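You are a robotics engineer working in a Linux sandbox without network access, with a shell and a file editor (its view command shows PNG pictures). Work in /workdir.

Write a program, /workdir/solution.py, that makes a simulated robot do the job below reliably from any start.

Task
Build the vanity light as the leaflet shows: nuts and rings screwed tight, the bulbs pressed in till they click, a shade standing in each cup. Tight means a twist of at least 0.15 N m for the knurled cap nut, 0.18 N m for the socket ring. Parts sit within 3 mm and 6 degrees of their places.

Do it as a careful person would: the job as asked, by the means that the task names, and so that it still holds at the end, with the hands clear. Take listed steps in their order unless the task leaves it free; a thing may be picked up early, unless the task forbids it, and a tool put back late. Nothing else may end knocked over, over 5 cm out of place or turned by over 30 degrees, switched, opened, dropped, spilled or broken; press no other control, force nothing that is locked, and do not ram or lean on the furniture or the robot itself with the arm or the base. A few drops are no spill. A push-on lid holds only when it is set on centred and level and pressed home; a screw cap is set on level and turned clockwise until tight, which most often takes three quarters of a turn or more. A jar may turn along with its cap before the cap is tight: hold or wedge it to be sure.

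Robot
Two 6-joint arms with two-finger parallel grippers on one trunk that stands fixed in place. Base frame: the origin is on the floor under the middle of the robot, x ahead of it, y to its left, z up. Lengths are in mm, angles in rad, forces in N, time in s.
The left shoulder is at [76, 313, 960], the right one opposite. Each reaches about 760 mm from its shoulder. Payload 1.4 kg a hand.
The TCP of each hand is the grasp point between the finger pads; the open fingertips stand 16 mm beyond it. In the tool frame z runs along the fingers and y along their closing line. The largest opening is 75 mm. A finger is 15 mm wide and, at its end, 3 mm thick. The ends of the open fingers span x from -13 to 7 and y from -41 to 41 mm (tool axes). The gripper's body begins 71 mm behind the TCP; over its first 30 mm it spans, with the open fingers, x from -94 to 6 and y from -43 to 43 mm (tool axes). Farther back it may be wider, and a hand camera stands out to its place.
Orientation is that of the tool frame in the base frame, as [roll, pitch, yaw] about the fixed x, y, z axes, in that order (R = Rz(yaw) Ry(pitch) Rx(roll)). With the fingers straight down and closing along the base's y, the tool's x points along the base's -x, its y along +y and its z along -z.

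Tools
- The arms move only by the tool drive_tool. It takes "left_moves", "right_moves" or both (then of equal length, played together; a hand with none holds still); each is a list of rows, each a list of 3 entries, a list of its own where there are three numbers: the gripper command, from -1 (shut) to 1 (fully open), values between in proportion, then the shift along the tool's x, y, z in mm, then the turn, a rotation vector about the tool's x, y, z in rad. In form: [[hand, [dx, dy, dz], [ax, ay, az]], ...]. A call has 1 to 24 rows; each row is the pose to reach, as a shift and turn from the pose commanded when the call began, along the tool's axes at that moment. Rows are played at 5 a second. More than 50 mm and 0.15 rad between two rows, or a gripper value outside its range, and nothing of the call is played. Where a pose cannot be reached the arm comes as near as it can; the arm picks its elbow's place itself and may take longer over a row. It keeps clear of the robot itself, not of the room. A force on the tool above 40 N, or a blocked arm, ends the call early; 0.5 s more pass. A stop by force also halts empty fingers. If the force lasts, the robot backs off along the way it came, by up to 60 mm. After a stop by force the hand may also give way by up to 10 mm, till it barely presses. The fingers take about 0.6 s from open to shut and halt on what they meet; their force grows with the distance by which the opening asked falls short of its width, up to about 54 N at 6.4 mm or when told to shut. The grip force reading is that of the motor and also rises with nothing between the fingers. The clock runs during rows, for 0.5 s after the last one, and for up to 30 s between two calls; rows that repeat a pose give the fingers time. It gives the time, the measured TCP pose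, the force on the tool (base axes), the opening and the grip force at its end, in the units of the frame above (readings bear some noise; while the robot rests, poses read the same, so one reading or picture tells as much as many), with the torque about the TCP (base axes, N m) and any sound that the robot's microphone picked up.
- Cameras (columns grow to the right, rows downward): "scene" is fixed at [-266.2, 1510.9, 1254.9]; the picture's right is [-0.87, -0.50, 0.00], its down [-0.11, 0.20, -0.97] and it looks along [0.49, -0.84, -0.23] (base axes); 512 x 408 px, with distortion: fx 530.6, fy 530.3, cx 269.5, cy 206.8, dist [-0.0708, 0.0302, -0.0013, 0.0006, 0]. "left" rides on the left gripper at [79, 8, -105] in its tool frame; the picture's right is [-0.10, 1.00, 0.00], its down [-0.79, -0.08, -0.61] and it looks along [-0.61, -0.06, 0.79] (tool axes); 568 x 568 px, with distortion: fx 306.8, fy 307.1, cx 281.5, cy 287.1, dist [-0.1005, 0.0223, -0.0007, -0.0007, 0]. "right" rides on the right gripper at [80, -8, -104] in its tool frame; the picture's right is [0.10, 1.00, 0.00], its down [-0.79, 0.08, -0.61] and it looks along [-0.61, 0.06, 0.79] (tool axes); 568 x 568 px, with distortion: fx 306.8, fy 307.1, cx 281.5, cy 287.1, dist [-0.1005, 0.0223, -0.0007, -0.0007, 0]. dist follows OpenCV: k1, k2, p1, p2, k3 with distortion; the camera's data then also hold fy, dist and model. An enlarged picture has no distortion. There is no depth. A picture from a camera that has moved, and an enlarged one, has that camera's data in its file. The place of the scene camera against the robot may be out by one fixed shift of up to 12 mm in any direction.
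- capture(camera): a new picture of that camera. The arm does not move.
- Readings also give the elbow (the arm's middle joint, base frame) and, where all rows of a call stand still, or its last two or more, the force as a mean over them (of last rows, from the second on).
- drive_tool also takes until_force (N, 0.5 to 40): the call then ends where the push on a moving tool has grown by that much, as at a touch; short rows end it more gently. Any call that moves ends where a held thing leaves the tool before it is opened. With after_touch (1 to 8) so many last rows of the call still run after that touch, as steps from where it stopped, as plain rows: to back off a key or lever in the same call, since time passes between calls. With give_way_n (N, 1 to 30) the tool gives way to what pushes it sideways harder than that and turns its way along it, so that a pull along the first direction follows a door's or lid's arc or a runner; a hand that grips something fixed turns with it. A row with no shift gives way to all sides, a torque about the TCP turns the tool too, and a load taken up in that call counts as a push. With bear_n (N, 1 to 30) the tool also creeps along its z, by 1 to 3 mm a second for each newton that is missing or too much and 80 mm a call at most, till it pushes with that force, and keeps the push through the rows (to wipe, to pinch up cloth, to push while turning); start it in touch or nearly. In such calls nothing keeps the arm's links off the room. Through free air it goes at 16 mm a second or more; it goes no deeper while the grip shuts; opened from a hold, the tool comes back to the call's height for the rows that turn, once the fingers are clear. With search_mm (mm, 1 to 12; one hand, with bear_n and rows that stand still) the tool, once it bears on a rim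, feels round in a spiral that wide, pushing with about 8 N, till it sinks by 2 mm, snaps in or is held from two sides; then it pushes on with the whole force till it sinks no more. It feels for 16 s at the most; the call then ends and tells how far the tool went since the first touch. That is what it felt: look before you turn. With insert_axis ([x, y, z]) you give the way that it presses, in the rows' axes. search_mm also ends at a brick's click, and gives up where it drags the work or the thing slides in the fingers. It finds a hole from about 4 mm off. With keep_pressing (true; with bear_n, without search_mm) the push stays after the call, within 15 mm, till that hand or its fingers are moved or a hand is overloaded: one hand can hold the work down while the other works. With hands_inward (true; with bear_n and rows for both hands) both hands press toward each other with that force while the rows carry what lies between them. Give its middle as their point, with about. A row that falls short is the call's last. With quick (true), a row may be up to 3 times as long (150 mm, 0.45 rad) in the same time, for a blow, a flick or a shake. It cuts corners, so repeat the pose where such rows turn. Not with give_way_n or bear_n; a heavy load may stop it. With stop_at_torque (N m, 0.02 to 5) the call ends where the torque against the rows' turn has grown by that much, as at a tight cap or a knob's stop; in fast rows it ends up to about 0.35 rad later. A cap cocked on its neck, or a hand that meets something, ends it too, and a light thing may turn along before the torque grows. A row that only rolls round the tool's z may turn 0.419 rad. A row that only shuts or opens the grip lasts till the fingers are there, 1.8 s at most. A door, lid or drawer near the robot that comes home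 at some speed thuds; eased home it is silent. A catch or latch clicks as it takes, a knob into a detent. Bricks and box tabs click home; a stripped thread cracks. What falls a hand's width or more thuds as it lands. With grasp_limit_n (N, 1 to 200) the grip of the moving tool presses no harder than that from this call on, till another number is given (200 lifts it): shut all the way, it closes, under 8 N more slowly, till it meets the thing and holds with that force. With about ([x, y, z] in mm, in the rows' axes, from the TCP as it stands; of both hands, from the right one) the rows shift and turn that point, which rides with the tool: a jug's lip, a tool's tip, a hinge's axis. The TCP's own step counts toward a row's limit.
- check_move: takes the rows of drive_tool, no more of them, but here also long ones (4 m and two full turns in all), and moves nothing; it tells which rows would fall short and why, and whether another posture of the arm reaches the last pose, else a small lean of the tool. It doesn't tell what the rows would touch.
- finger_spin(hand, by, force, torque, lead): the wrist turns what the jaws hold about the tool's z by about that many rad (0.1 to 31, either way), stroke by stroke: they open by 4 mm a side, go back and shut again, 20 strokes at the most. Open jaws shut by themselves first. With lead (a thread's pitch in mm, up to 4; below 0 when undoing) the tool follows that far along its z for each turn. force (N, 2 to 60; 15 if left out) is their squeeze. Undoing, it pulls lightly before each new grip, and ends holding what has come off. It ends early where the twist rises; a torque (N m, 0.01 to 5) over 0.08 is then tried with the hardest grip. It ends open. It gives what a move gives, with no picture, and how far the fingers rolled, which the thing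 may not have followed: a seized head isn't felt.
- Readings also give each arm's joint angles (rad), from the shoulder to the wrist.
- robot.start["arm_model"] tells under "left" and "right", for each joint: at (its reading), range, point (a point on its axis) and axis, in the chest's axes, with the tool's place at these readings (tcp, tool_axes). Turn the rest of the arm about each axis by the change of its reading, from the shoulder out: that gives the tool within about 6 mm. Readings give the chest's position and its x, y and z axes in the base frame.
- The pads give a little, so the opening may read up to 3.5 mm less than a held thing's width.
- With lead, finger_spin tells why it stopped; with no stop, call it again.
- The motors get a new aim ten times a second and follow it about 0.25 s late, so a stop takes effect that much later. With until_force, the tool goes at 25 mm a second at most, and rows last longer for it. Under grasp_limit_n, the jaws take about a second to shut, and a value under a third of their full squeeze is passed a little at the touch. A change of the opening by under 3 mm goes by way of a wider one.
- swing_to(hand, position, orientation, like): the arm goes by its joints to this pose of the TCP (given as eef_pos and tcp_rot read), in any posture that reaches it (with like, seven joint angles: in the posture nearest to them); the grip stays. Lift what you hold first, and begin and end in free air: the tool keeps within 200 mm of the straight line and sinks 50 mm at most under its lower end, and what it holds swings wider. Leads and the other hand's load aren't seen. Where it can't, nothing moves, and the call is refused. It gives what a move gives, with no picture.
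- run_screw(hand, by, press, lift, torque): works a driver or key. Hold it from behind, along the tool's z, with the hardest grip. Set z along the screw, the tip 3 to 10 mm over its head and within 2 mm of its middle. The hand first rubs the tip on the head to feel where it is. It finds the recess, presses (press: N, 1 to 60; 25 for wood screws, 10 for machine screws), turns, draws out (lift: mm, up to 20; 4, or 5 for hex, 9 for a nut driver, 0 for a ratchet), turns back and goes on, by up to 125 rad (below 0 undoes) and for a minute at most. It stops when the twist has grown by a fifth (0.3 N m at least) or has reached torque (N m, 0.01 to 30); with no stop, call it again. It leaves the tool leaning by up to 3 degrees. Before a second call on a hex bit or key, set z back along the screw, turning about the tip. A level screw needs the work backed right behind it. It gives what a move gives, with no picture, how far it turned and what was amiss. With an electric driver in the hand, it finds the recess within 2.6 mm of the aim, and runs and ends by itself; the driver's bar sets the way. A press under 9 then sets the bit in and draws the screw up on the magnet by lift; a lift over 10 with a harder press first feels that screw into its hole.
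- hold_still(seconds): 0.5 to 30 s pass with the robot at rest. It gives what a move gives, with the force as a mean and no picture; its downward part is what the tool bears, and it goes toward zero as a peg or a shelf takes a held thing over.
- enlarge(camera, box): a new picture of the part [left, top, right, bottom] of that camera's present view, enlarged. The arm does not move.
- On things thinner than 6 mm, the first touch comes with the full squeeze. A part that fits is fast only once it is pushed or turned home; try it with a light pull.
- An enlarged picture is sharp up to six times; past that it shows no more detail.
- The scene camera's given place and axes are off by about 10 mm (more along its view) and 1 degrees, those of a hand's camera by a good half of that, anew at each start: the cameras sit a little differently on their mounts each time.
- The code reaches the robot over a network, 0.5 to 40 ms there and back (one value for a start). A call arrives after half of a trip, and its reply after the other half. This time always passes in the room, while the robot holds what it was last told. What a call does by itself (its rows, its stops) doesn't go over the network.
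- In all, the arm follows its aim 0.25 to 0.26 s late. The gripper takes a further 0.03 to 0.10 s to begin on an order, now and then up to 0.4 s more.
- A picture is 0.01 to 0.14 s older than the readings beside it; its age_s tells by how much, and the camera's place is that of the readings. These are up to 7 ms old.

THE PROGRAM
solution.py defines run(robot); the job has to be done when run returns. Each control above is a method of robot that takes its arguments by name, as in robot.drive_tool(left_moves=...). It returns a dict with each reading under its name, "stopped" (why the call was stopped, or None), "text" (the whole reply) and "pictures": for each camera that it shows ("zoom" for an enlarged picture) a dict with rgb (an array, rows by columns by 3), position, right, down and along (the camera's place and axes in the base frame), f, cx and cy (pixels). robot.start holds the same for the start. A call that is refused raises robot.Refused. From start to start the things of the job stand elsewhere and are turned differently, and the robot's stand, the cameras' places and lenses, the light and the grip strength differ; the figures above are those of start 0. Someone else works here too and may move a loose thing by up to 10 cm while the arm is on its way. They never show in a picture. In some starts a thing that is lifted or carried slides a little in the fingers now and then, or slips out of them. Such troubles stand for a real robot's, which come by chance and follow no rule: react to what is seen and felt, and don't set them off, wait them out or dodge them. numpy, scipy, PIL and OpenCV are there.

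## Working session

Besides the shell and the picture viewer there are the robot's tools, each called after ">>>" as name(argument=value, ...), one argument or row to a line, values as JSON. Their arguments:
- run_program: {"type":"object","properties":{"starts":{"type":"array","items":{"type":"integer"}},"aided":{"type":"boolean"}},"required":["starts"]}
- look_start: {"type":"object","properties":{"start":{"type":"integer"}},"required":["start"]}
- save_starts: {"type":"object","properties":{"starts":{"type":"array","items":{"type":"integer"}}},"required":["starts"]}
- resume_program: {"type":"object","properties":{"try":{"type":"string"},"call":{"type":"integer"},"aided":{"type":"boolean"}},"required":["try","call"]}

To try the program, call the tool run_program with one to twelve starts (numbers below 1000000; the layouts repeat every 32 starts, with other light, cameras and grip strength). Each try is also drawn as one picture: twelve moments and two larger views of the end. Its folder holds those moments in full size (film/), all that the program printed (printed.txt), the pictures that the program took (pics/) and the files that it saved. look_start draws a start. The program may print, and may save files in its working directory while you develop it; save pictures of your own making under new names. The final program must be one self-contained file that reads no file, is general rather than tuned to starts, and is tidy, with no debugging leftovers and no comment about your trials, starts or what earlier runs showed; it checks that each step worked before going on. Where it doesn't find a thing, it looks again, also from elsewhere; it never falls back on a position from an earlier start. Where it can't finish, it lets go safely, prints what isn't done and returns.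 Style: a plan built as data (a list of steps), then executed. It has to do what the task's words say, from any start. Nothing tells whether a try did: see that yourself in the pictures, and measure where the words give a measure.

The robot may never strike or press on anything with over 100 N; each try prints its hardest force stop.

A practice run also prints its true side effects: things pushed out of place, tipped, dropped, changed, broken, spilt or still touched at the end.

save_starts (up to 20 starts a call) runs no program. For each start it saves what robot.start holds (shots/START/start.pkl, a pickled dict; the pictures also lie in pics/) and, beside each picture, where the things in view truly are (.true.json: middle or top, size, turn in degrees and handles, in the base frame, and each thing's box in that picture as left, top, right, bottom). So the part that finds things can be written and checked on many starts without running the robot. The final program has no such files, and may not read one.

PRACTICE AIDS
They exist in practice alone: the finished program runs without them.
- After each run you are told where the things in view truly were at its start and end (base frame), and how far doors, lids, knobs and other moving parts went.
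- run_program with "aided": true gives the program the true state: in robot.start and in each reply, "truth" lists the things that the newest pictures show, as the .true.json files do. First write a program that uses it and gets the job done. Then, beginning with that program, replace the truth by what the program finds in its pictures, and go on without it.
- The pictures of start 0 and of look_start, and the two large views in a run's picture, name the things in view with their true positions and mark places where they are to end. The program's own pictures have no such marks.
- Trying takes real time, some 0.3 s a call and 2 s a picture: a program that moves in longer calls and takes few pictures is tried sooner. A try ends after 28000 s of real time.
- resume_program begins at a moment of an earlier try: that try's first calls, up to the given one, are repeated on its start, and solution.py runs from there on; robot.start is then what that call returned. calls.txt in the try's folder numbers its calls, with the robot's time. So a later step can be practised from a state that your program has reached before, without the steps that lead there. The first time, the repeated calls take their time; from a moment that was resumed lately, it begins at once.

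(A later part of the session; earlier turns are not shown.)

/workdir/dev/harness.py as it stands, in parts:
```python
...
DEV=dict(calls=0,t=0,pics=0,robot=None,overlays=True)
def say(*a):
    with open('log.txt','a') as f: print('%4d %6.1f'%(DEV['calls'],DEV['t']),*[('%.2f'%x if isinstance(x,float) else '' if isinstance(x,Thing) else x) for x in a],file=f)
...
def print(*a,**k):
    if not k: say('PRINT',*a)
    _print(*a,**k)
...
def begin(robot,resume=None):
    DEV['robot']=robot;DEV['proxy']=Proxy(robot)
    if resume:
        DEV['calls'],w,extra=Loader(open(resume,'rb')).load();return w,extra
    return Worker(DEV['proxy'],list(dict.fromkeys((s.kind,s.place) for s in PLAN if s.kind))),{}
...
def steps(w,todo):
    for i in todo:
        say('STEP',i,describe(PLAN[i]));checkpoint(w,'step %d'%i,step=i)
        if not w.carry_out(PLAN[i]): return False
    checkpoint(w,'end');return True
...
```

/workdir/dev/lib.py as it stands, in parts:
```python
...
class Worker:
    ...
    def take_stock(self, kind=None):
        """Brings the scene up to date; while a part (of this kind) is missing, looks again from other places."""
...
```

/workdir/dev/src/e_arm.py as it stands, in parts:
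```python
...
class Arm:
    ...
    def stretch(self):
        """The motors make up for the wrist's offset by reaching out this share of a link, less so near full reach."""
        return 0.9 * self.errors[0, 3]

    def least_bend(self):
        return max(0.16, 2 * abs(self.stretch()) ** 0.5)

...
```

>>> run_program(
  starts=[26,27,28,29,30,31,217,87,85,82],
)

```text
start 26: the program ran to its end; ended at 1766 s after 846 calls; force stops 0; side effects: none; picture: runs/054_start26/film.png
truly, at the start (base frame, mm): cover bar middle [363.0, 28.0, 744.0], turned -89.0 degrees; stem sleeve middle [441.0, 226.0, 750.0], turned 167.0 degrees; shade cup middle [418.0, 323.0, 748.0], turned -80.0 degrees; opal shade middle [452.0, -199.0, 782.0], turned 110.0 degrees; stem sleeve middle [689.0, 329.0, 750.0], turned -24.0 degrees; shade cup middle [507.0, 304.0, 748.0], turned 161.0 degrees; opal shade middle [559.0, -215.0, 782.0], turned -180.0 degrees; stem sleeve middle [536.0, 104.0, 750.0], turned -153.0 degrees; shade cup middle [605.0, 315.0, 748.0], turned -93.0 degrees; opal shade middle [679.0, -266.0, 782.0], turned -78.0 degrees; knurled cap nut middle [443.0, -56.0, 749.0], turned 162.0 degrees; knurled cap nut middle [444.0, -2.0, 749.0], turned 142.0 degrees; socket ring middle [378.0, -248.0, 753.0], turned -23.0 degrees; capsule bulb middle [339.0, 301.0, 766.0], turned 38.0 degrees; socket ring middle [427.0, -119.0, 753.0], turned -84.0 degrees; capsule bulb middle [464.0, 126.0, 766.0], turned 82.0 degrees
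truly, at the end (base frame, mm): cover bar middle [590.0, 21.0, 774.0], turned -90.0 degrees; stem sleeve middle [441.0, 226.0, 750.0], turned 167.0 degrees; shade cup middle [418.0, 323.0, 748.0], turned -80.0 degrees; opal shade middle [452.0, -199.0, 782.0], turned 110.0 degrees; stem sleeve middle [689.0, 329.0, 750.0], turned -24.0 degrees; shade cup middle [507.0, 304.0, 748.0], turned 161.0 degrees; opal shade middle [559.0, -215.0, 782.0], turned -180.0 degrees; stem sleeve middle [536.0, 104.0, 750.0], turned -153.0 degrees; shade cup middle [605.0, 315.0, 748.0], turned -93.0 degrees; opal shade middle [679.0, -266.0, 782.0], turned -78.0 degrees; knurled cap nut middle [465.0, 37.0, 751.0], turned -60.0 degrees; knurled cap nut middle [590.0, 75.0, 788.0], turned 142.0 degrees; socket ring middle [378.0, -248.0, 753.0], turned -23.0 degrees; capsule bulb middle [339.0, 301.0, 766.0], turned 38.0 degrees; socket ring middle [427.0, -119.0, 753.0], turned -84.0 degrees; capsule bulb middle [411.0, 143.0, 766.0], turned 122.0 degrees
put on the bar at +0 mm: the bar is not where it should be
put on the bar at +0 mm: no bar is in sight
put on the bar at +0 mm: the bar did not go on
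put on the nut at -55 mm: the left hand lost its hold
put on the nut at +55 mm: the nut cannot be reached
put on the nut at +55 mm: the nut cannot be reached
put on the nut at +55 mm: the nut cannot be reached
put on the nut at +55 mm: the nut cannot be reached
put on the nut at +55 mm: the nut cannot be reached
Not done: put on the nut at +55 mm; screw tight the nut at +55 mm; put on the sleeve at +0 mm; put on the sleeve at -110 mm; put on the sleeve at +110 mm; put on the cup at +0 mm; put on the cup at -110 mm; put on the cup at +110 mm; put on the ring at +0 mm; screw tight the ring at +0 mm; put on the ring at -110 mm; screw tight the ring at -110 mm; put on the ring at +110 mm; screw tight the ring at +110 mm; put on the bulb at +0 mm; put on the bulb at -110 mm; put on the bulb at +110 mm; put on the shade at +0 mm; put on the shade at -110 mm; put on the shade at +110 mm

start 27: the program ran to its end; ended at 1896 s after 821 calls; force stops 0; side effects: none; picture: runs/054_start27/film.png
truly, at the start (base frame, mm): cover bar middle [349.0, -111.0, 744.0], turned 89.0 degrees; stem sleeve middle [436.0, 107.0, 750.0], turned -157.0 degrees; shade cup middle [314.0, 183.0, 748.0], turned 79.0 degrees; opal shade middle [398.0, -332.0, 782.0], turned -87.0 degrees; stem sleeve middle [350.0, 101.0, 750.0], turned 27.0 degrees; shade cup middle [532.0, 186.0, 748.0], turned 31.0 degrees; opal shade middle [479.0, -343.0, 782.0], turned -108.0 degrees; stem sleeve middle [455.0, 44.0, 750.0], turned -46.0 degrees; shade cup middle [667.0, 200.0, 748.0], turned -169.0 degrees; opal shade middle [581.0, -385.0, 782.0], turned -108.0 degrees; knurled cap nut middle [403.0, 188.0, 749.0], turned -161.0 degrees; knurled cap nut middle [558.0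, -307.0, 749.0], turned -140.0 degrees; socket ring middle [305.0, -320.0, 753.0], turned 25.0 degrees; capsule bulb middle [422.0, -109.0, 766.0], turned -45.0 degrees; socket ring middle [722.0, -363.0, 753.0], turned 9.0 degrees; capsule bulb middle [489.0, -79.0, 766.0], turned 81.0 degrees
truly, at the end (base frame, mm): cover bar middle [540.0, -81.0, 774.0], turned 90.0 degrees; stem sleeve middle [540.0, -80.0, 789.0], turned 173.0 degrees; shade cup middle [539.0, -191.0, 807.0], turned 24.0 degrees; opal shade middle [542.0, -79.0, 845.0], turned 8.0 degrees; stem sleeve middle [540.0, -190.0, 789.0], turned -11.0 degrees; shade cup middle [539.0, 30.0, 807.0], turned 20.0 degrees; opal shade middle [539.0, -190.0, 845.0], turned -79.0 degrees; stem sleeve middle [540.0, 30.0, 789.0], turned 24.0 degrees; shade cup middle [541.0, -80.0, 807.0], turned -179.0 degrees; opal shade middle [540.0, 31.0, 845.0], turned -78.0 degrees; knurled cap nut middle [540.0, -25.0, 788.0], turned 147.0 degrees; knurled cap nut middle [540.0, -135.0, 788.0], turned -99.0 degrees; socket ring middle [540.0, -80.0, 816.0], turned 31.0 degrees; capsule bulb middle [540.0, 30.0, 848.0], turned -84.0 degrees; socket ring middle [540.0, 30.0, 816.0], turned -20.0 degrees; capsule bulb middle [540.0, -80.0, 848.0], turned 88.0 degrees
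put on the sleeve at -110 mm: the left hand lost its hold
The lamp is built.

start 28: the program ran to its end; ended at 2575 s after 1091 calls; force stops 0; side effects: none; picture: runs/054_start28/film.png
truly, at the start (base frame, mm): cover bar middle [415.0, -21.0, 744.0], turned -80.0 degrees; stem sleeve middle [367.0, 210.0, 750.0], turned 124.0 degrees; shade cup middle [447.0, 270.0, 748.0], turned 43.0 degrees; opal shade middle [400.0, -318.0, 782.0], turned 150.0 degrees; stem sleeve middle [354.0, 279.0, 750.0], turned 122.0 degrees; shade cup middle [545.0, 258.0, 748.0], turned -88.0 degrees; opal shade middle [574.0, -306.0, 782.0], turned 88.0 degrees; stem sleeve middle [534.0, 50.0, 750.0], turned 142.0 degrees; shade cup middle [719.0, 251.0, 748.0], turned -82.0 degrees; opal shade middle [377.0, -240.0, 782.0], turned 169.0 degrees; knurled cap nut middle [607.0, 197.0, 749.0], turned 133.0 degrees; knurled cap nut middle [511.0, -309.0, 749.0], turned 175.0 degrees; socket ring middle [514.0, -222.0, 753.0], turned 157.0 degrees; capsule bulb middle [501.0, 121.0, 766.0], turned 40.0 degrees; socket ring middle [585.0, -230.0, 753.0], turned 6.0 degrees; capsule bulb middle [506.0, -162.0, 766.0], turned 166.0 degrees
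truly, at the end (base frame, mm): cover bar middle [590.0, -30.0, 774.0], turned -90.0 degrees; stem sleeve middle [591.0, -140.0, 789.0], turned 85.0 degrees; shade cup middle [589.0, 80.0, 807.0], turned -29.0 degrees; opal shade middle [590.0, -140.0, 845.0], turned 99.0 degrees; stem sleeve middle [590.0, -30.0, 789.0], turned 92.0 degrees; shade cup middle [590.0, -30.0, 807.0], turned -90.0 degrees; opal shade middle [590.0, -30.0, 845.0], turned 136.0 degrees; stem sleeve middle [590.0, 80.0, 789.0], turned 122.0 degrees; shade cup middle [590.0, -141.0, 807.0], turned -33.0 degrees; opal shade middle [591.0, 80.0, 845.0], turned -155.0 degrees; knurled cap nut middle [590.0, 25.0, 788.0], turned 103.0 degrees; knurled cap nut middle [590.0, -85.0, 788.0], turned 137.0 degrees; socket ring middle [590.0, -140.0, 816.0], turned 178.0 degrees; capsule bulb middle [590.0, -140.0, 848.0], turned -95.0 degrees
put on the cup at +110 mm: the cup is not where it should be
The lamp is built.

start 29: the program ran to its end; ended at 2056 s after 922 calls; force stops 0; side effects: none; picture: runs/054_start29/film.png
truly, at the start (base frame, mm): cover bar middle [313.0, -38.0, 744.0], turned -89.0 degrees; stem sleeve middle [336.0, 167.0, 750.0], turned -76.0 degrees; shade cup middle [366.0, 257.0, 748.0], turned -79.0 degrees; opal shade middle [683.0, -314.0, 782.0], turned -99.0 degrees; stem sleeve middle [491.0, -154.0, 750.0], turned 169.0 degrees; shade cup middle [462.0, 247.0, 748.0], turned -88.0 degrees; opal shade middle [430.0, -223.0, 782.0], turned -162.0 degrees; stem sleeve middle [291.0, 248.0, 750.0], turned 13.0 degrees; shade cup middle [731.0, 279.0, 748.0], turned 86.0 degrees; opal shade middle [567.0, -323.0, 782.0], turned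 -94.0 degrees; knurled cap nut middle [400.0, 133.0, 749.0], turned 173.0 degrees; knurled cap nut middle [339.0, -240.0, 749.0], turned -115.0 degrees; socket ring middle [408.0, -329.0, 753.0], turned -62.0 degrees; capsule bulb middle [583.0, -131.0, 766.0], turned -94.0 degrees; socket ring middle [502.0, -255.0, 753.0], turned 43.0 degrees; capsule bulb middle [546.0, 162.0, 766.0], turned -61.0 degrees
truly, at the end (base frame, mm): cover bar middle [540.0, -30.0, 774.0], turned -90.0 degrees; stem sleeve middle [540.0, -30.0, 789.0], turned -107.0 degrees; shade cup middle [540.0, -140.0, 807.0], turned -129.0 degrees; opal shade middle [540.0, 81.0, 845.0], turned -71.0 degrees; stem sleeve middle [539.0, -140.0, 789.0], turned 179.0 degrees; shade cup middle [539.0, 80.0, 807.0], turned -78.0 degrees; opal shade middle [539.0, -141.0, 845.0], turned 155.0 degrees; stem sleeve middle [541.0, 80.0, 789.0], turned -17.0 degrees; shade cup middle [540.0, -29.0, 807.0], turned 56.0 degrees; opal shade middle [539.0, -29.0, 845.0], turned -68.0 degrees; knurled cap nut middle [540.0, 25.0, 788.0], turned 125.0 degrees; knurled cap nut middle [540.0, -85.0, 788.0], turned -36.0 degrees; socket ring middle [540.0, -140.0, 816.0], turned 49.0 degrees; capsule bulb middle [540.0, -140.0, 848.0], turned 93.0 degrees
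put on the shade at +110 mm: the right hand lost its hold
The lamp is built.

start 30: the program ran to its end; ended at 2401 s after 1116 calls; force stops 0; side effects: none; picture: runs/054_start30/film.png
truly, at the start (base frame, mm): cover bar middle [378.0, -30.0, 744.0], turned -90.0 degrees; stem sleeve middle [444.0, 4.0, 750.0], turned 166.0 degrees; shade cup middle [373.0, 261.0, 748.0], turned -21.0 degrees; opal shade middle [440.0, -280.0, 782.0], turned 7.0 degrees; stem sleeve middle [452.0, -103.0, 750.0], turned 101.0 degrees; shade cup middle [524.0, 225.0, 748.0], turned 149.0 degrees; opal shade middle [518.0, -310.0, 782.0], turned -130.0 degrees; stem sleeve middle [613.0, 176.0, 750.0], turned -102.0 degrees; shade cup middle [616.0, 267.0, 748.0], turned -1.0 degrees; opal shade middle [520.0, -217.0, 782.0], turned 116.0 degrees; knurled cap nut middle [358.0, 176.0, 749.0], turned -7.0 degrees; knurled cap nut middle [760.0, -307.0, 749.0], turned -166.0 degrees; socket ring middle [355.0, -326.0, 753.0], turned -27.0 degrees; capsule bulb middle [458.0, 230.0, 766.0], turned 103.0 degrees; socket ring middle [468.0, 89.0, 753.0], turned -51.0 degrees; capsule bulb middle [322.0, -99.0, 766.0], turned -95.0 degrees
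truly, at the end (base frame, mm): cover bar middle [591.0, -31.0, 774.0], turned -90.0 degrees; stem sleeve middle [590.0, -30.0, 789.0], turned 155.0 degrees; shade cup middle [590.0, -140.0, 807.0], turned -61.0 degrees; opal shade middle [590.0, 79.0, 845.0], turned 47.0 degrees; stem sleeve middle [590.0, -140.0, 789.0], turned 92.0 degrees; shade cup middle [591.0, 79.0, 807.0], turned 137.0 degrees; opal shade middle [591.0, -141.0, 845.0], turned -110.0 degrees; stem sleeve middle [590.0, 80.0, 789.0], turned -63.0 degrees; shade cup middle [590.0, -30.0, 807.0], turned -11.0 degrees; opal shade middle [589.0, -31.0, 845.0], turned 126.0 degrees; knurled cap nut middle [590.0, -85.0, 788.0], turned -89.0 degrees; knurled cap nut middle [590.0, 25.0, 788.0], turned 165.0 degrees; socket ring middle [590.0, -140.0, 816.0], turned -91.0 degrees; capsule bulb middle [590.0, -140.0, 848.0], turned 87.0 degrees
put on the bar at +0 mm: the bulb is not where it should be
put on the nut at +55 mm: the nut is not where it should be
put on the bulb at +0 mm: the bulb is not where it should be
The lamp is built.

start 31: the program ran to its end; ended at 3519 s after 1544 calls; force stops 0; side effects: none; picture: runs/054_start31/film.png
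truly, at the start (base frame, mm): cover bar middle [373.0, 33.0, 744.0], turned -89.0 degrees; stem sleeve middle [629.0, 355.0, 750.0], turned 107.0 degrees; shade cup middle [408.0, 263.0, 748.0], turned -89.0 degrees; opal shade middle [398.0, -202.0, 782.0], turned 95.0 degrees; stem sleeve middle [496.0, 213.0, 750.0], turned 25.0 degrees; shade cup middle [520.0, 352.0, 748.0], turned 49.0 degrees; opal shade middle [538.0, -181.0, 782.0], turned -77.0 degrees; stem sleeve middle [710.0, 337.0, 750.0], turned -171.0 degrees; shade cup middle [369.0, 362.0, 748.0], turned -57.0 degrees; opal shade middle [731.0, -199.0, 782.0], turned 104.0 degrees; knurled cap nut middle [531.0, 265.0, 749.0], turned -96.0 degrees; knurled cap nut middle [446.0, 2.0, 749.0], turned -49.0 degrees; socket ring middle [451.0, -137.0, 753.0], turned 109.0 degrees; capsule bulb middle [533.0, 30.0, 766.0], turned -106.0 degrees; socket ring middle [453.0, 131.0, 753.0], turned 56.0 degrees; capsule bulb middle [591.0, -165.0, 766.0], turned -178.0 degrees
truly, at the end (base frame, mm): cover bar middle [590.0, 70.0, 774.0], turned -90.0 degrees; stem sleeve middle [590.0, 70.0, 789.0], turned 107.0 degrees; shade cup middle [589.0, -40.0, 807.0], turned -90.0 degrees; opal shade middle [398.0, -202.0, 782.0], turned 95.0 degrees; stem sleeve middle [590.0, 180.0, 789.0], turned 34.0 degrees; shade cup middle [590.0, 70.0, 807.0], turned 27.0 degrees; opal shade middle [538.0, -181.0, 782.0], turned -77.0 degrees; stem sleeve middle [591.0, -40.0, 789.0], turned 148.0 degrees; shade cup middle [590.0, 180.0, 807.0], turned -8.0 degrees; opal shade middle [731.0, -199.0, 782.0], turned 104.0 degrees; knurled cap nut middle [590.0, 125.0, 788.0], turned -116.0 degrees; knurled cap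 nut middle [590.0, 15.0, 788.0], turned -84.0 degrees; socket ring middle [590.0, 70.0, 816.0], turned 124.0 degrees; capsule bulb middle [590.0, 70.0, 848.0], turned -93.0 degrees; socket ring middle [590.0, -40.0, 816.0], turned 23.0 degrees; capsule bulb middle [590.0, 180.0, 848.0], turned -93.0 degrees
make room: the bulb does not come up
make room: the bulb does not come up
make room: the bulb does not come up
make room: the bulb does not come up
put on the bulb at +110 mm: no bulb is in sight
put on the bulb at +110 mm: no bulb is in sight
put on the bulb at +110 mm: no bulb is in sight
put on the bulb at +110 mm: the bulb cannot be reached
put on the bulb at +110 mm: the bulb cannot be reached
Not done: put on the bulb at +110 mm; put on the shade at +0 mm; put on the shade at -110 mm; put on the shade at +110 mm

start 217: the program ran to its end; ended at 2131 s after 955 calls; force stops 0; side effects: none; picture: runs/054_start217/film.png
truly, at the start (base frame, mm): cover bar middle [362.0, -34.0, 744.0], turned -89.0 degrees; stem sleeve middle [503.0, 304.0, 750.0], turned 120.0 degrees; shade cup middle [354.0, 262.0, 748.0], turned 3.0 degrees; opal shade middle [480.0, -167.0, 782.0], turned 87.0 degrees; stem sleeve middle [530.0, 32.0, 750.0], turned 47.0 degrees; shade cup middle [421.0, 186.0, 748.0], turned 98.0 degrees; opal shade middle [504.0, -90.0, 782.0], turned 4.0 degrees; stem sleeve middle [579.0, 325.0, 750.0], turned 180.0 degrees; shade cup middle [516.0, 199.0, 748.0], turned 137.0 degrees; opal shade middle [551.0, -270.0, 782.0], turned -47.0 degrees; knurled cap nut middle [418.0, 283.0, 749.0], turned 30.0 degrees; knurled cap nut middle [432.0, -98.0, 749.0], turned -83.0 degrees; socket ring middle [362.0,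 -275.0, 753.0], turned 136.0 degrees; capsule bulb middle [548.0, 97.0, 766.0], turned -36.0 degrees; socket ring middle [434.0, 94.0, 753.0], turned -40.0 degrees; capsule bulb middle [537.0, -185.0, 766.0], turned 139.0 degrees
truly, at the end (base frame, mm): cover bar middle [590.0, 21.0, 774.0], turned -90.0 degrees; stem sleeve middle [590.0, 130.0, 789.0], turned 100.0 degrees; shade cup middle [589.0, 20.0, 807.0], turned -38.0 degrees; opal shade middle [591.0, 19.0, 845.0], turned 85.0 degrees; stem sleeve middle [590.0, -90.0, 789.0], turned 57.0 degrees; shade cup middle [589.0, -90.0, 807.0], turned 57.0 degrees; opal shade middle [589.0, 131.0, 845.0], turned 24.0 degrees; stem sleeve middle [591.0, 20.0, 789.0], turned 150.0 degrees; shade cup middle [590.0, 131.0, 807.0], turned 107.0 degrees; opal shade middle [589.0, -90.0, 845.0], turned -26.0 degrees; knurled cap nut middle [590.0, 75.0, 788.0], turned -56.0 degrees; knurled cap nut middle [590.0, -35.0, 788.0], turned -142.0 degrees; capsule bulb middle [590.0, 130.0, 848.0], turned -85.0 degrees; socket ring middle [590.0, -90.0, 816.0], turned -84.0 degrees; capsule bulb middle [590.0, -90.0, 848.0], turned 96.0 degrees
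The lamp is built.

start 87: the program ran to its end; ended at 2278 s after 977 calls; force stops 1, the hardest at 40 N; side effects: none; picture: runs/054_start87/film.png
truly, at the start (base frame, mm): cover bar middle [328.0, -80.0, 744.0], turned -90.0 degrees; stem sleeve middle [396.0, -121.0, 750.0], turned 32.0 degrees; shade cup middle [359.0, 169.0, 748.0], turned -103.0 degrees; opal shade middle [350.0, -322.0, 782.0], turned 179.0 degrees; stem sleeve middle [484.0, -63.0, 750.0], turned 86.0 degrees; shade cup middle [537.0, 165.0, 748.0], turned -139.0 degrees; opal shade middle [452.0, -309.0, 782.0], turned -175.0 degrees; stem sleeve middle [389.0, 25.0, 750.0], turned -101.0 degrees; shade cup middle [657.0, 198.0, 748.0], turned -18.0 degrees; opal shade middle [612.0, -329.0, 782.0], turned 116.0 degrees; knurled cap nut middle [466.0, 114.0, 749.0], turned -99.0 degrees; knurled cap nut middle [458.0, 31.0, 749.0], turned -131.0 degrees; socket ring middle [537.0, -286.0, 753.0], turned -56.0 degrees; capsule bulb middle [393.0, -221.0, 766.0], turned -138.0 degrees; socket ring middle [376.0, -392.0, 753.0], turned 135.0 degrees; capsule bulb middle [477.0, -155.0, 748.0], turned -171.0 degrees
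truly, at the end (base frame, mm): cover bar middle [539.0, -81.0, 774.0], turned -90.0 degrees; stem sleeve middle [540.0, 30.0, 789.0], turned 51.0 degrees; shade cup middle [541.0, -190.0, 807.0], turned -155.0 degrees; opal shade middle [539.0, -80.0, 845.0], turned 126.0 degrees; stem sleeve middle [540.0, -80.0, 789.0], turned 106.0 degrees; shade cup middle [540.0, 30.0, 807.0], turned -149.0 degrees; opal shade middle [542.0, -189.0, 845.0], turned 165.0 degrees; stem sleeve middle [540.0, -191.0, 789.0], turned -141.0 degrees; shade cup middle [539.0, -80.0, 807.0], turned -19.0 degrees; opal shade middle [540.0, 31.0, 845.0], turned 126.0 degrees; knurled cap nut middle [540.0, -135.0, 788.0], turned -137.0 degrees; knurled cap nut middle [540.0, -25.0, 788.0], turned 167.0 degrees; capsule bulb middle [540.0, -190.0, 848.0], turned -84.0 degrees; socket ring middle [540.0, -80.0, 816.0], turned 90.0 degrees; socket ring middle [540.0, 30.0, 816.0], turned 67.0 degrees
put on the nut at -55 mm: the right arm was stopped: stopped in row 17 (right hand): the force on the tool passed its limit at 40 N (the readings are from after the stop); the commanded pose is now the measured one
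The lamp is built.

start 85: the program ran to its end; ended at 1996 s after 862 calls; force stops 0; side effects: none; picture: runs/054_start85/film.png
truly, at the start (base frame, mm): cover bar middle [278.0, -130.0, 744.0], turned -90.0 degrees; stem sleeve middle [248.0, 172.0, 750.0], turned 158.0 degrees; shade cup middle [328.0, 115.0, 748.0], turned -63.0 degrees; opal shade middle [339.0, -418.0, 782.0], turned -98.0 degrees; stem sleeve middle [353.0, 39.0, 750.0], turned -116.0 degrees; shade cup middle [432.0, 117.0, 748.0], turned -15.0 degrees; opal shade middle [490.0, -448.0, 782.0], turned 97.0 degrees; stem sleeve middle [557.0, 204.0, 750.0], turned 90.0 degrees; shade cup middle [571.0, 137.0, 748.0], turned -111.0 degrees; opal shade middle [567.0, -436.0, 782.0], turned -56.0 degrees; knurled cap nut middle [350.0, -234.0, 749.0], turned -147.0 degrees; knurled cap nut middle [528.0, -323.0, 749.0], turned 125.0 degrees; socket ring middle [383.0, -315.0, 753.0], turned 130.0 degrees; capsule bulb middle [606.0, -371.0, 766.0], turned -156.0 degrees; socket ring middle [344.0, -129.0, 753.0], turned -21.0 degrees; capsule bulb middle [423.0, -418.0, 766.0], turned -145.0 degrees
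truly, at the end (base frame, mm): cover bar middle [490.0, -131.0, 774.0], turned -90.0 degrees; stem sleeve middle [489.0, -130.0, 789.0], turned 97.0 degrees; shade cup middle [489.0, -240.0, 807.0], turned -111.0 degrees; opal shade middle [488.0, -240.0, 845.0], turned 2.0 degrees; stem sleeve middle [491.0, -240.0, 789.0], turned -155.0 degrees; shade cup middle [489.0, -130.0, 807.0], turned -46.0 degrees; opal shade middle [489.0, -131.0, 845.0], turned 128.0 degrees; stem sleeve middle [490.0, -20.0, 789.0], turned 68.0 degrees; shade cup middle [489.0, -20.0, 807.0], turned -143.0 degrees; opal shade middle [488.0, -20.0, 845.0], turned -7.0 degrees; knurled cap nut middle [490.0, -185.0, 788.0], turned -154.0 degrees; knurled cap nut middle [490.0, -75.0, 788.0], turned 168.0 degrees; socket ring middle [490.0, -240.0, 816.0], turned 124.0 degrees; socket ring middle [490.0, -20.0, 816.0], turned -6.0 degrees; capsule bulb middle [490.0, -130.0, 848.0], turned -93.0 degrees; socket ring middle [490.0, -130.0, 816.0], turned 23.0 degrees
put on the ring at -110 mm: the ring is not where it should be
The lamp is built.

start 82: the program ran to its end; ended at 1818 s after 785 calls; force stops 0; side effects: none; picture: runs/054_start82/film.png
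truly, at the start (base frame, mm): cover bar middle [328.0, 20.0, 744.0], turned -90.0 degrees; stem sleeve middle [464.0, 172.0, 750.0], turned -97.0 degrees; shade cup middle [388.0, 260.0, 748.0], turned 83.0 degrees; opal shade middle [466.0, -263.0, 782.0], turned -108.0 degrees; stem sleeve middle [403.0, 108.0, 750.0], turned 80.0 degrees; shade cup middle [503.0, 284.0, 748.0], turned -39.0 degrees; opal shade middle [628.0, -238.0, 782.0], turned -133.0 degrees; stem sleeve middle [408.0, 180.0, 750.0], turned 103.0 degrees; shade cup middle [637.0, 322.0, 748.0], turned -101.0 degrees; opal shade middle [536.0, -187.0, 782.0], turned 84.0 degrees; knurled cap nut middle [293.0, 305.0, 749.0], turned -32.0 degrees; knurled cap nut middle [395.0, 57.0, 749.0], turned 92.0 degrees; socket ring middle [351.0, -283.0, 753.0], turned -64.0 degrees; capsule bulb middle [319.0, 209.0, 766.0], turned 94.0 degrees; socket ring middle [405.0, -151.0, 753.0], turned -151.0 degrees; capsule bulb middle [491.0, 44.0, 766.0], turned 120.0 degrees
truly, at the end (base frame, mm): cover bar middle [541.0, 20.0, 774.0], turned -90.0 degrees; stem sleeve middle [540.0, 130.0, 789.0], turned -117.0 degrees; shade cup middle [539.0, 131.0, 807.0], turned -7.0 degrees; opal shade middle [541.0, -88.0, 845.0], turned -141.0 degrees; stem sleeve middle [539.0, -90.0, 789.0], turned 50.0 degrees; shade cup middle [540.0, 20.0, 807.0], turned -29.0 degrees; opal shade middle [540.0, 131.0, 845.0], turned -133.0 degrees; stem sleeve middle [540.0, 20.0, 789.0], turned 73.0 degrees; shade cup middle [540.0, -89.0, 807.0], turned -121.0 degrees; opal shade middle [538.0, 19.0, 845.0], turned 93.0 degrees; knurled cap nut middle [540.0, 75.0, 788.0], turned -143.0 degrees; knurled cap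 nut middle [540.0, -35.0, 788.0], turned 35.0 degrees; socket ring middle [540.0, -90.0, 816.0], turned -141.0 degrees; capsule bulb middle [540.0, 20.0, 848.0], turned 89.0 degrees; socket ring middle [540.0, 20.0, 816.0], turned -152.0 degrees; capsule bulb middle [540.0, -90.0, 848.0], turned -88.0 degrees
The lamp is built.
```

```bash
cd /workdir/runs/054_start31; sed -n 38,75p calls.txt | tr '\n' ';' | cut -c1-1500; echo; ls pics | grep png | sed -n 18,50p | tr '\n' ' '; ls film; cd ../054_start26; ls film; ls pics | grep png | tail -30 | tr '\n' ' '
```

```text
38 58.8 s capture;39 61.0 s drive_tool;40 61.0 s capture;41 94.3 s drive_tool;42 98.3 s drive_tool;43 98.3 s capture;44 98.4 s enlarge;45 102.4 s drive_tool;46 102.4 s capture;47 102.5 s enlarge;48 104.9 s drive_tool;49 104.9 s capture;50 105.0 s enlarge;51 108.0 s drive_tool;52 108.0 s capture;53 108.0 s enlarge;54 141.0 s drive_tool;55 141.0 s capture;56 142.6 s drive_tool;57 142.6 s enlarge;58 144.6 s drive_tool;59 144.6 s enlarge;60 145.9 s drive_tool;61 146.9 s drive_tool;62 148.2 s drive_tool;63 149.9 s drive_tool;64 151.2 s drive_tool;65 152.9 s drive_tool;66 154.8 s drive_tool;67 159.1 s drive_tool;68 162.2 s drive_tool;69 162.2 s capture;70 164.9 s drive_tool;71 164.9 s capture;72 168.5 s drive_tool;73 168.5 s capture;74 171.5 s drive_tool;75 171.5 s capture;

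039_right.png 042_right.png 044_right.png 047_right.png 049_right.png 053_left.png 054_zoom.png 057_left.png 058_zoom.png 060_left.png 061_zoom.png 064_left.png 065_zoom.png 068_left.png 070_zoom.png 072_zoom.png 084_left.png 086_left.png 089_left.png 091_left.png 093_left.png 096_left.png 098_left.png 100_left.png 102_left.png 1051_left.png 1052_zoom.png 1055_right.png 1057_zoom.png 1059_zoom.png 1064_zoom.png 1066_right.png 1067_zoom.png 00_0s.png
01_53s.png
02_168s.png
03_291s.png
04_500s.png
05_823s.png
06_1257s.png
07_1551s.png
08_1910s.png
09_2356s.png
10_2909s.png
11_3519s.png
00_0s.png
01_39s.png
02_116s.png
03_167s.png
04_270s.png
05_396s.png
06_619s.png
07_862s.png
08_1077s.png
09_1281s.png
10_1592s.png
11_1766s.png
849_left.png 850_zoom.png 853_left.png 854_zoom.png 856_left.png 857_zoom.png 860_left.png 862_left.png 864_left.png 866_left.png 868_left.png 870_left.png 872_left.png 874_left.png 876_left.png 879_right.png 881_right.png 883_right.png 885_right.png 887_right.png 889_right.png 891_right.png 893_right.png 895_right.png 898_left.png 899_zoom.png 901_left.png 902_zoom.png 904_left.png 905_zoom.png 
```

View /workdir/runs/054_start31/film.png

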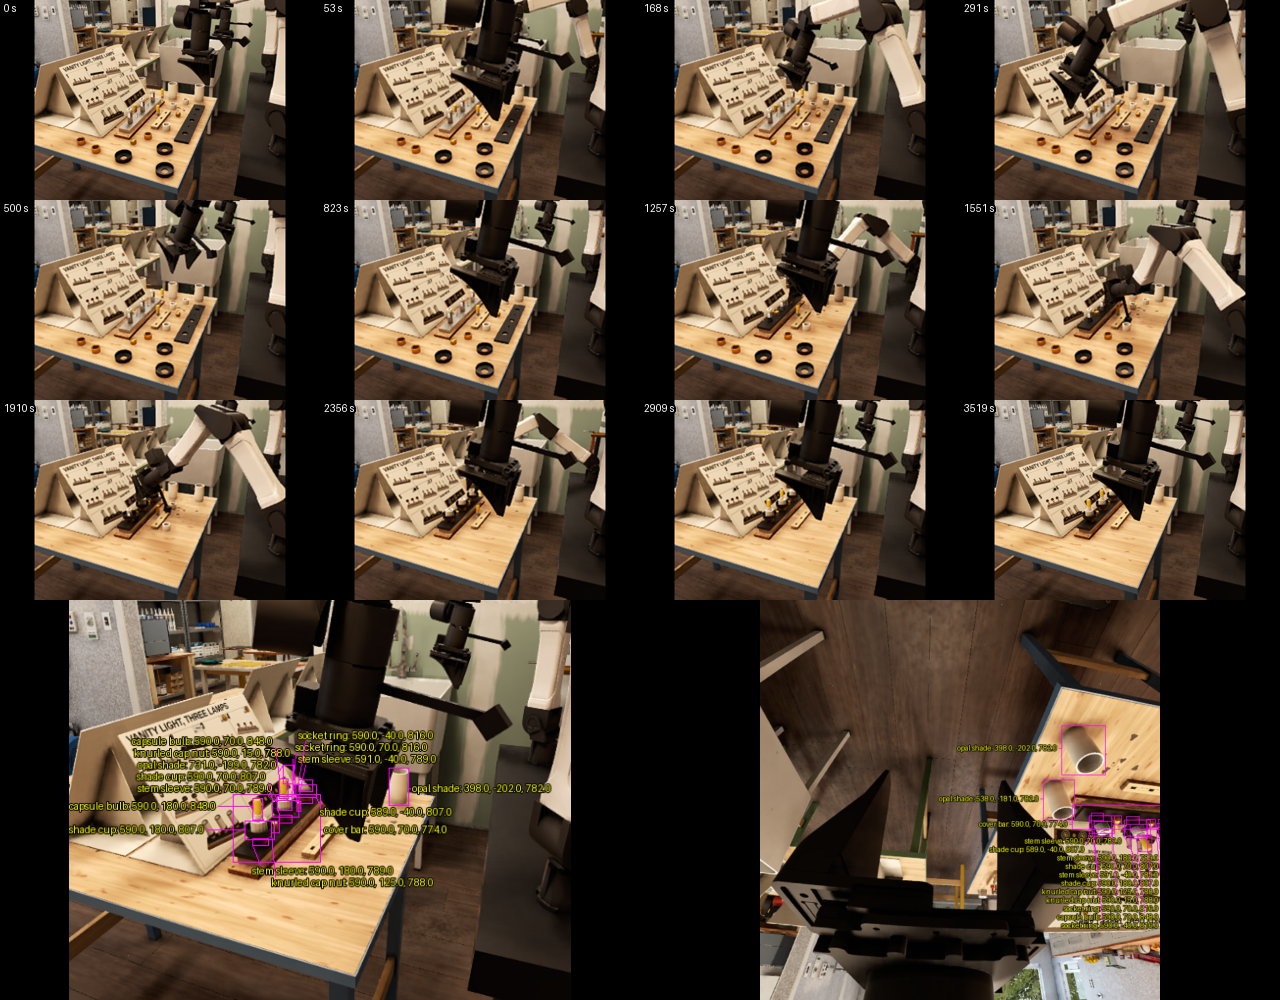

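View /workdir/runs/054_start26/film.png

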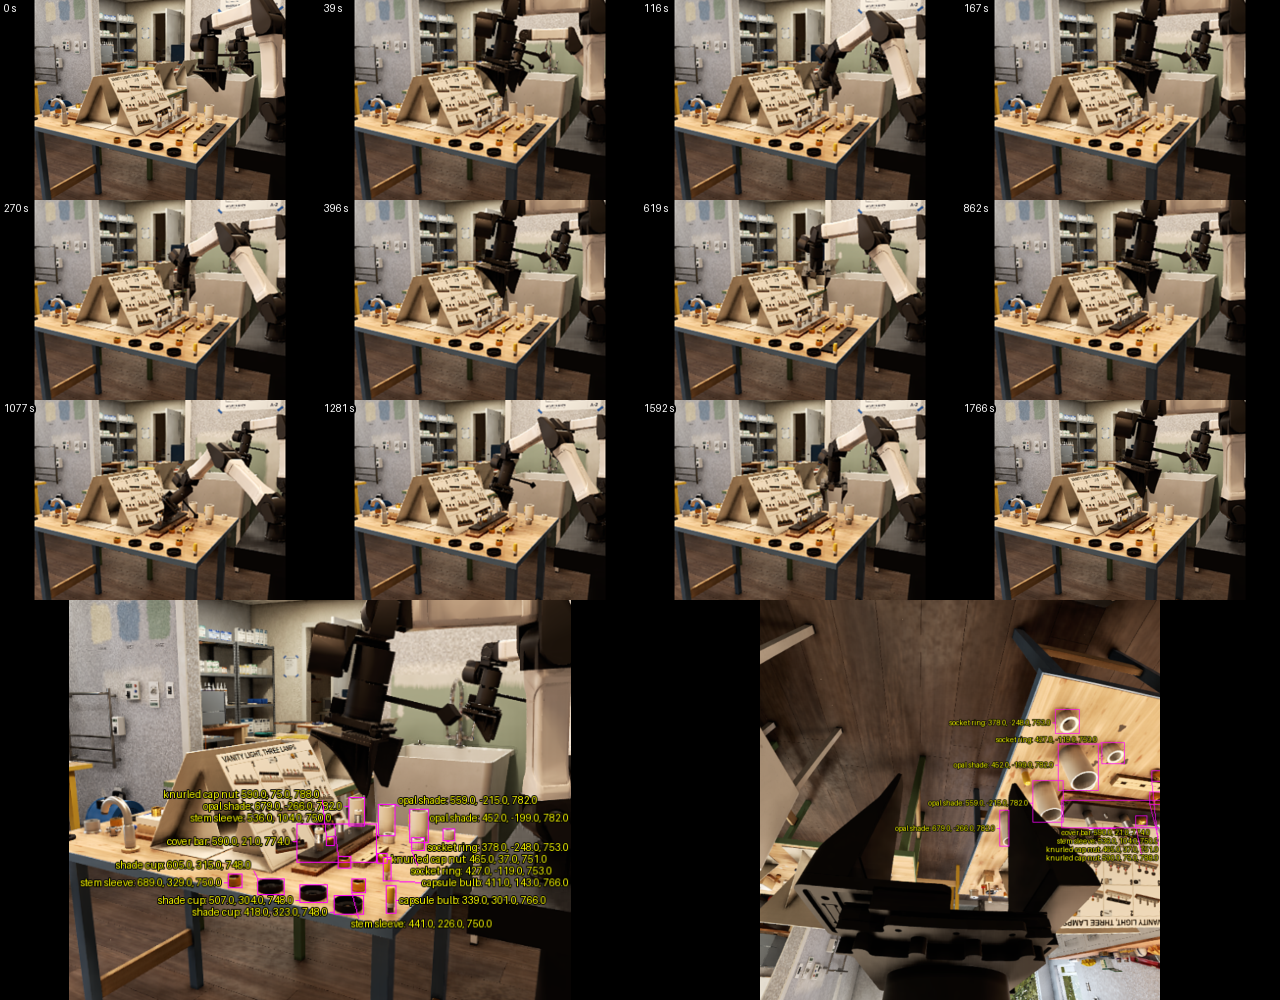

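```bash
cd /workdir/runs; python3 - <<'E'
import cv2,numpy as np,glob,os
def n(f): return int(os.path.basename(f).split('_')[0])
z=sorted(glob.glob('054_start31/pics/*zoom.png'),key=n)
print([n(f) for f in z[:45]],[n(f) for f in z[-25:]])
z2=sorted(glob.glob('054_start26/pics/*zoom.png'),key=n)
fs=z[:6]+z[-3:]+z2[-3:]
ims=[]
for f in fs:
    im=cv2.resize(cv2.imread(f),(330,330));cv2.putText(im,f[9:11]+'/%d'%n(f),(5,20),0,0.7,(0,255,0),2);ims.append(im)
cv2.imwrite('/workdir/view/m.png',np.vstack([np.hstack(ims[i:i+4]) for i in range(0,12,4)]))
E
```

```text
[54, 58, 61, 65, 70, 72, 130, 132, 188, 190, 245, 247, 299, 302, 305, 308, 312, 356, 359, 362, 365, 471, 473, 477, 480, 482, 486, 490, 493, 592, 597, 599, 604, 607, 610, 614, 618, 622, 735, 739, 741, 749, 752, 754, 758] [1183, 1186, 1188, 1192, 1200, 1471, 1474, 1477, 1480, 1484, 1487, 1490, 1493, 1535, 1538, 1541, 1544, 1548, 1551, 1594, 1597, 1600, 1603, 1607, 1610]
```

View /workdir/view/m.png

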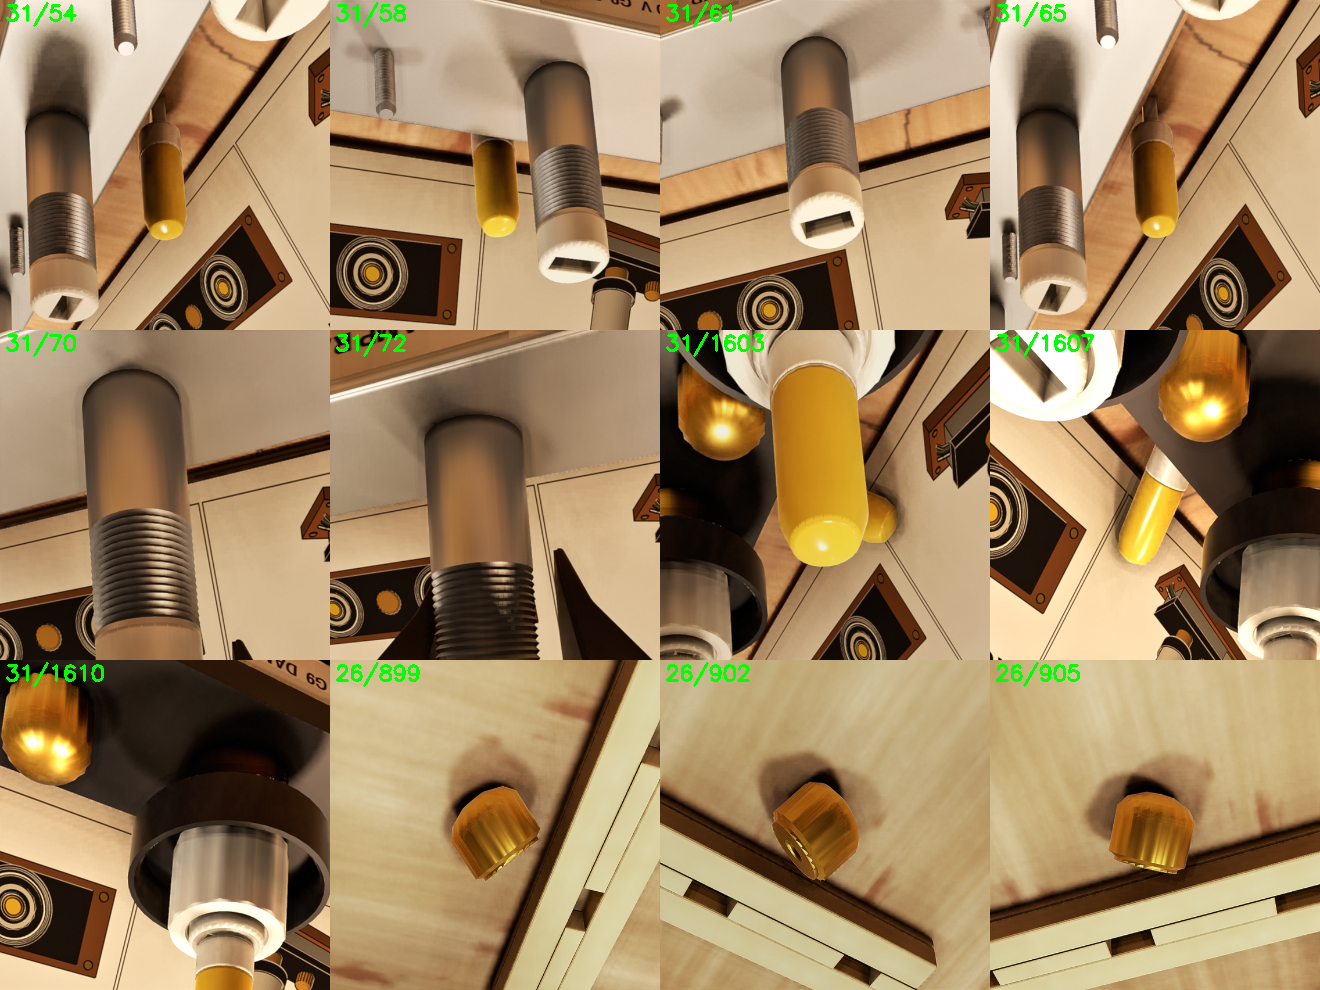

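```bash
cd /workdir/dev; cat > x23.py <<'E'
ATTEMPTS=1
@guarded
def run(robot):
    w,_=begin(robot)
    w.take_stock();say('LEAST',[(round(a.stretch(),3),round(a.least_bend(),2)) for a in w.scene.arms])
    ok=steps(w,[0]);print('END',ok,DEV['calls'])
E
python3 build.py harness.py x23.py; grep -n "rack\|leaflet" src/b_shapes.py; sed -n 215,260p src/b_shapes.py
```

```text
181:def leaflet_shape(side):
182:    """One half of the leaflet on its stand; its origin is the lower corner."""
204:    'left leaflet': leaflet_shape(1),
205:    'right leaflet': leaflet_shape(-1),
206:    'rack': Shape().box(78, 14.9, 0, RACK_TOP, (24, 8, 3)),
}
FOOT_RADIUS = {'nut': 11.4, 'sleeve': 14.9, 'cup': 28.5, 'ring': 16.2, 'bulb': 7.9, 'shade': 24.6}
TWO_WAY = ('sleeve', 'ring', 'shade')  # these look the same upside down
BOUNDS = {kind: shape.bounds() for kind, shape in SHAPES.items()}

# A finger in tool axes, level by level: z, x of its back edge, thickness.
FINGER = np.array([(16, -5, 3), (11, -10, 3.6), (5, -15, 4.8), (-2, -22, 6.6), (-10, -29, 9), (-19, -37, 12),
                   (-29, -45, 16), (-40, -59, 21), (-52, -88, 25), (-64, -95, 25)], float)
FINGER_FRONT = 7.0
PINCH = np.array([-1.0, 0.0, 8.0])  # where the axis of a held part crosses the pads
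EYE = np.array([81.0, 0.0, -108.0])  # about where the hand's camera is
FULL_OPENING = 75.0


def hand_balls():
    """Balls that fill a hand: x, y, z, radius, and the side of the finger they move with."""
    balls = []
    for z, back, thickness in FINGER:
        along = np.linspace(back, FINGER_FRONT, int((FINGER_FRONT - back) / 14) + 3)
        for side in (-1, 1):
            balls += [(x, side * thickness, z, 0, side) for x in along]
            balls += [(x, 0, z, 0, side) for x in (back, FINGER_FRONT)]
    balls += [(x, y, -83, 15, 0) for x in np.linspace(-82, -6, 5) for y in np.linspace(-31, 31, 4)]
    balls += [(-44, 0, z, 35, 0) for z in (-110, -140, -170)]
    balls += [(x, 0, -112, 7, 0) for x in (0, 15, 30, 45, 60)]
    balls += [(x, y, z, 11.5, 0) for x, z in ((78, -107), (89, -121)) for y in (-9, 9)]
    return np.array(balls, float)


HAND_BALLS = hand_balls()
SPARE_ROOM = np.clip(-HAND_BALLS[:, 2] / 25, 0, 3)  # the hand is known best at its fingertips


def hand_shape(opening):
    """The solids of a hand that can block a camera's view."""
    hand = Shape().solid(Hull(corners_of((-97, -46, -100), (9, 46, -62)))).solid(Tube(36, -240, -90, at=(-44, 0)))
    for side in (-1, 1):
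        hand.solid(Hull([(x, side * (opening / 2 + y), z + 1.5) for z, back, thickness in FINGER[[0, 7, 9]]
                         for x in (back - 2, FINGER_FRONT + 2) for y in (0.5, thickness + 2)]))
    return hand


# Balls along the forearm and wrist: their shares of the six joints' points, and the radius.
LINK_BALLS = np.array([(0, 0, 1 - share, share, 0, 0, 42) for share in np.linspace(0, 1, 6)]
                      + [(0, 0, 0, 0.5, 0.5, 0, 45), (0, 0, 0, 0, 1, 0, 45)])
BULKY_HAND = np.array([(-44, 0, -135, 55), (-75, 0, -65, 80), (-20, 0, -60, 75), (-5, 0, -5, 60), (75, 0, -105, 40)])
```

>>> run_program(
  starts=[31,26],
  aided=true,
)

```text
start 31: the program ran to its end; ended at 153 s after 66 calls; force stops 0; side effects: none; picture: runs/055_start31/film.png
truly, at the start (base frame, mm): cover bar middle [373.0, 33.0, 744.0], turned -89.0 degrees; stem sleeve middle [629.0, 355.0, 750.0], turned 107.0 degrees; shade cup middle [408.0, 263.0, 748.0], turned -89.0 degrees; opal shade middle [398.0, -202.0, 782.0], turned 95.0 degrees; stem sleeve middle [496.0, 213.0, 750.0], turned 25.0 degrees; shade cup middle [520.0, 352.0, 748.0], turned 49.0 degrees; opal shade middle [538.0, -181.0, 782.0], turned -77.0 degrees; stem sleeve middle [710.0, 337.0, 750.0], turned -171.0 degrees; shade cup middle [369.0, 362.0, 748.0], turned -57.0 degrees; opal shade middle [731.0, -199.0, 782.0], turned 104.0 degrees; knurled cap nut middle [531.0, 265.0, 749.0], turned -96.0 degrees; knurled cap nut middle [446.0, 2.0, 749.0], turned -49.0 degrees; socket ring middle [451.0, -137.0, 753.0], turned 109.0 degrees; capsule bulb middle [533.0, 30.0, 766.0], turned -106.0 degrees; socket ring middle [453.0, 131.0, 753.0], turned 56.0 degrees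; capsule bulb middle [591.0, -165.0, 766.0], turned -178.0 degrees
truly, at the end (base frame, mm): cover bar middle [373.0, 33.0, 744.0], turned -89.0 degrees; stem sleeve middle [629.0, 355.0, 750.0], turned 107.0 degrees; shade cup middle [408.0, 263.0, 748.0], turned -89.0 degrees; opal shade middle [398.0, -202.0, 782.0], turned 95.0 degrees; stem sleeve middle [496.0, 213.0, 750.0], turned 25.0 degrees; shade cup middle [520.0, 352.0, 748.0], turned 49.0 degrees; opal shade middle [538.0, -181.0, 782.0], turned -77.0 degrees; stem sleeve middle [710.0, 337.0, 750.0], turned -171.0 degrees; shade cup middle [369.0, 362.0, 748.0], turned -57.0 degrees; opal shade middle [731.0, -199.0, 782.0], turned 104.0 degrees; knurled cap nut middle [531.0, 265.0, 749.0], turned -96.0 degrees; knurled cap nut middle [446.0, 2.0, 749.0], turned -49.0 degrees; socket ring middle [451.0, -137.0, 753.0], turned 109.0 degrees; capsule bulb middle [533.0, 30.0, 766.0], turned -106.0 degrees; socket ring middle [453.0, 131.0, 753.0], turned 56.0 degrees; capsule bulb middle [591.0, -165.0, 766.0], turned -178.0 degrees
make room: the bulb does not come up
END False 66

start 26: the program ran to its end; ended at 60 s after 40 calls; force stops 0; side effects: none; picture: runs/055_start26/film.png
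truly, at the start (base frame, mm): cover bar middle [363.0, 28.0, 744.0], turned -89.0 degrees; stem sleeve middle [441.0, 226.0, 750.0], turned 167.0 degrees; shade cup middle [418.0, 323.0, 748.0], turned -80.0 degrees; opal shade middle [452.0, -199.0, 782.0], turned 110.0 degrees; stem sleeve middle [689.0, 329.0, 750.0], turned -24.0 degrees; shade cup middle [507.0, 304.0, 748.0], turned 161.0 degrees; opal shade middle [559.0, -215.0, 782.0], turned -180.0 degrees; stem sleeve middle [536.0, 104.0, 750.0], turned -153.0 degrees; shade cup middle [605.0, 315.0, 748.0], turned -93.0 degrees; opal shade middle [679.0, -266.0, 782.0], turned -78.0 degrees; knurled cap nut middle [443.0, -56.0, 749.0], turned 162.0 degrees; knurled cap nut middle [444.0, -2.0, 749.0], turned 142.0 degrees; socket ring middle [378.0, -248.0, 753.0], turned -23.0 degrees; capsule bulb middle [339.0, 301.0, 766.0], turned 38.0 degrees; socket ring middle [427.0, -119.0, 753.0], turned -84.0 degrees; capsule bulb middle [464.0, 126.0, 766.0], turned 82.0 degrees
truly, at the end (base frame, mm): cover bar middle [363.0, 28.0, 744.0], turned -89.0 degrees; stem sleeve middle [441.0, 226.0, 750.0], turned 167.0 degrees; shade cup middle [418.0, 323.0, 748.0], turned -80.0 degrees; opal shade middle [452.0, -199.0, 782.0], turned 110.0 degrees; stem sleeve middle [689.0, 329.0, 750.0], turned -24.0 degrees; shade cup middle [507.0, 304.0, 748.0], turned 161.0 degrees; opal shade middle [559.0, -215.0, 782.0], turned -180.0 degrees; stem sleeve middle [536.0, 104.0, 750.0], turned -153.0 degrees; shade cup middle [605.0, 315.0, 748.0], turned -93.0 degrees; opal shade middle [679.0, -266.0, 782.0], turned -78.0 degrees; knurled cap nut middle [443.0, -56.0, 749.0], turned 162.0 degrees; knurled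 cap nut middle [444.0, -2.0, 749.0], turned 142.0 degrees; socket ring middle [378.0, -248.0, 753.0], turned -23.0 degrees; capsule bulb middle [339.0, 301.0, 766.0], turned 38.0 degrees; socket ring middle [427.0, -119.0, 753.0], turned -84.0 degrees; capsule bulb middle [464.0, 126.0, 766.0], turned 82.0 degrees
END True 40
```

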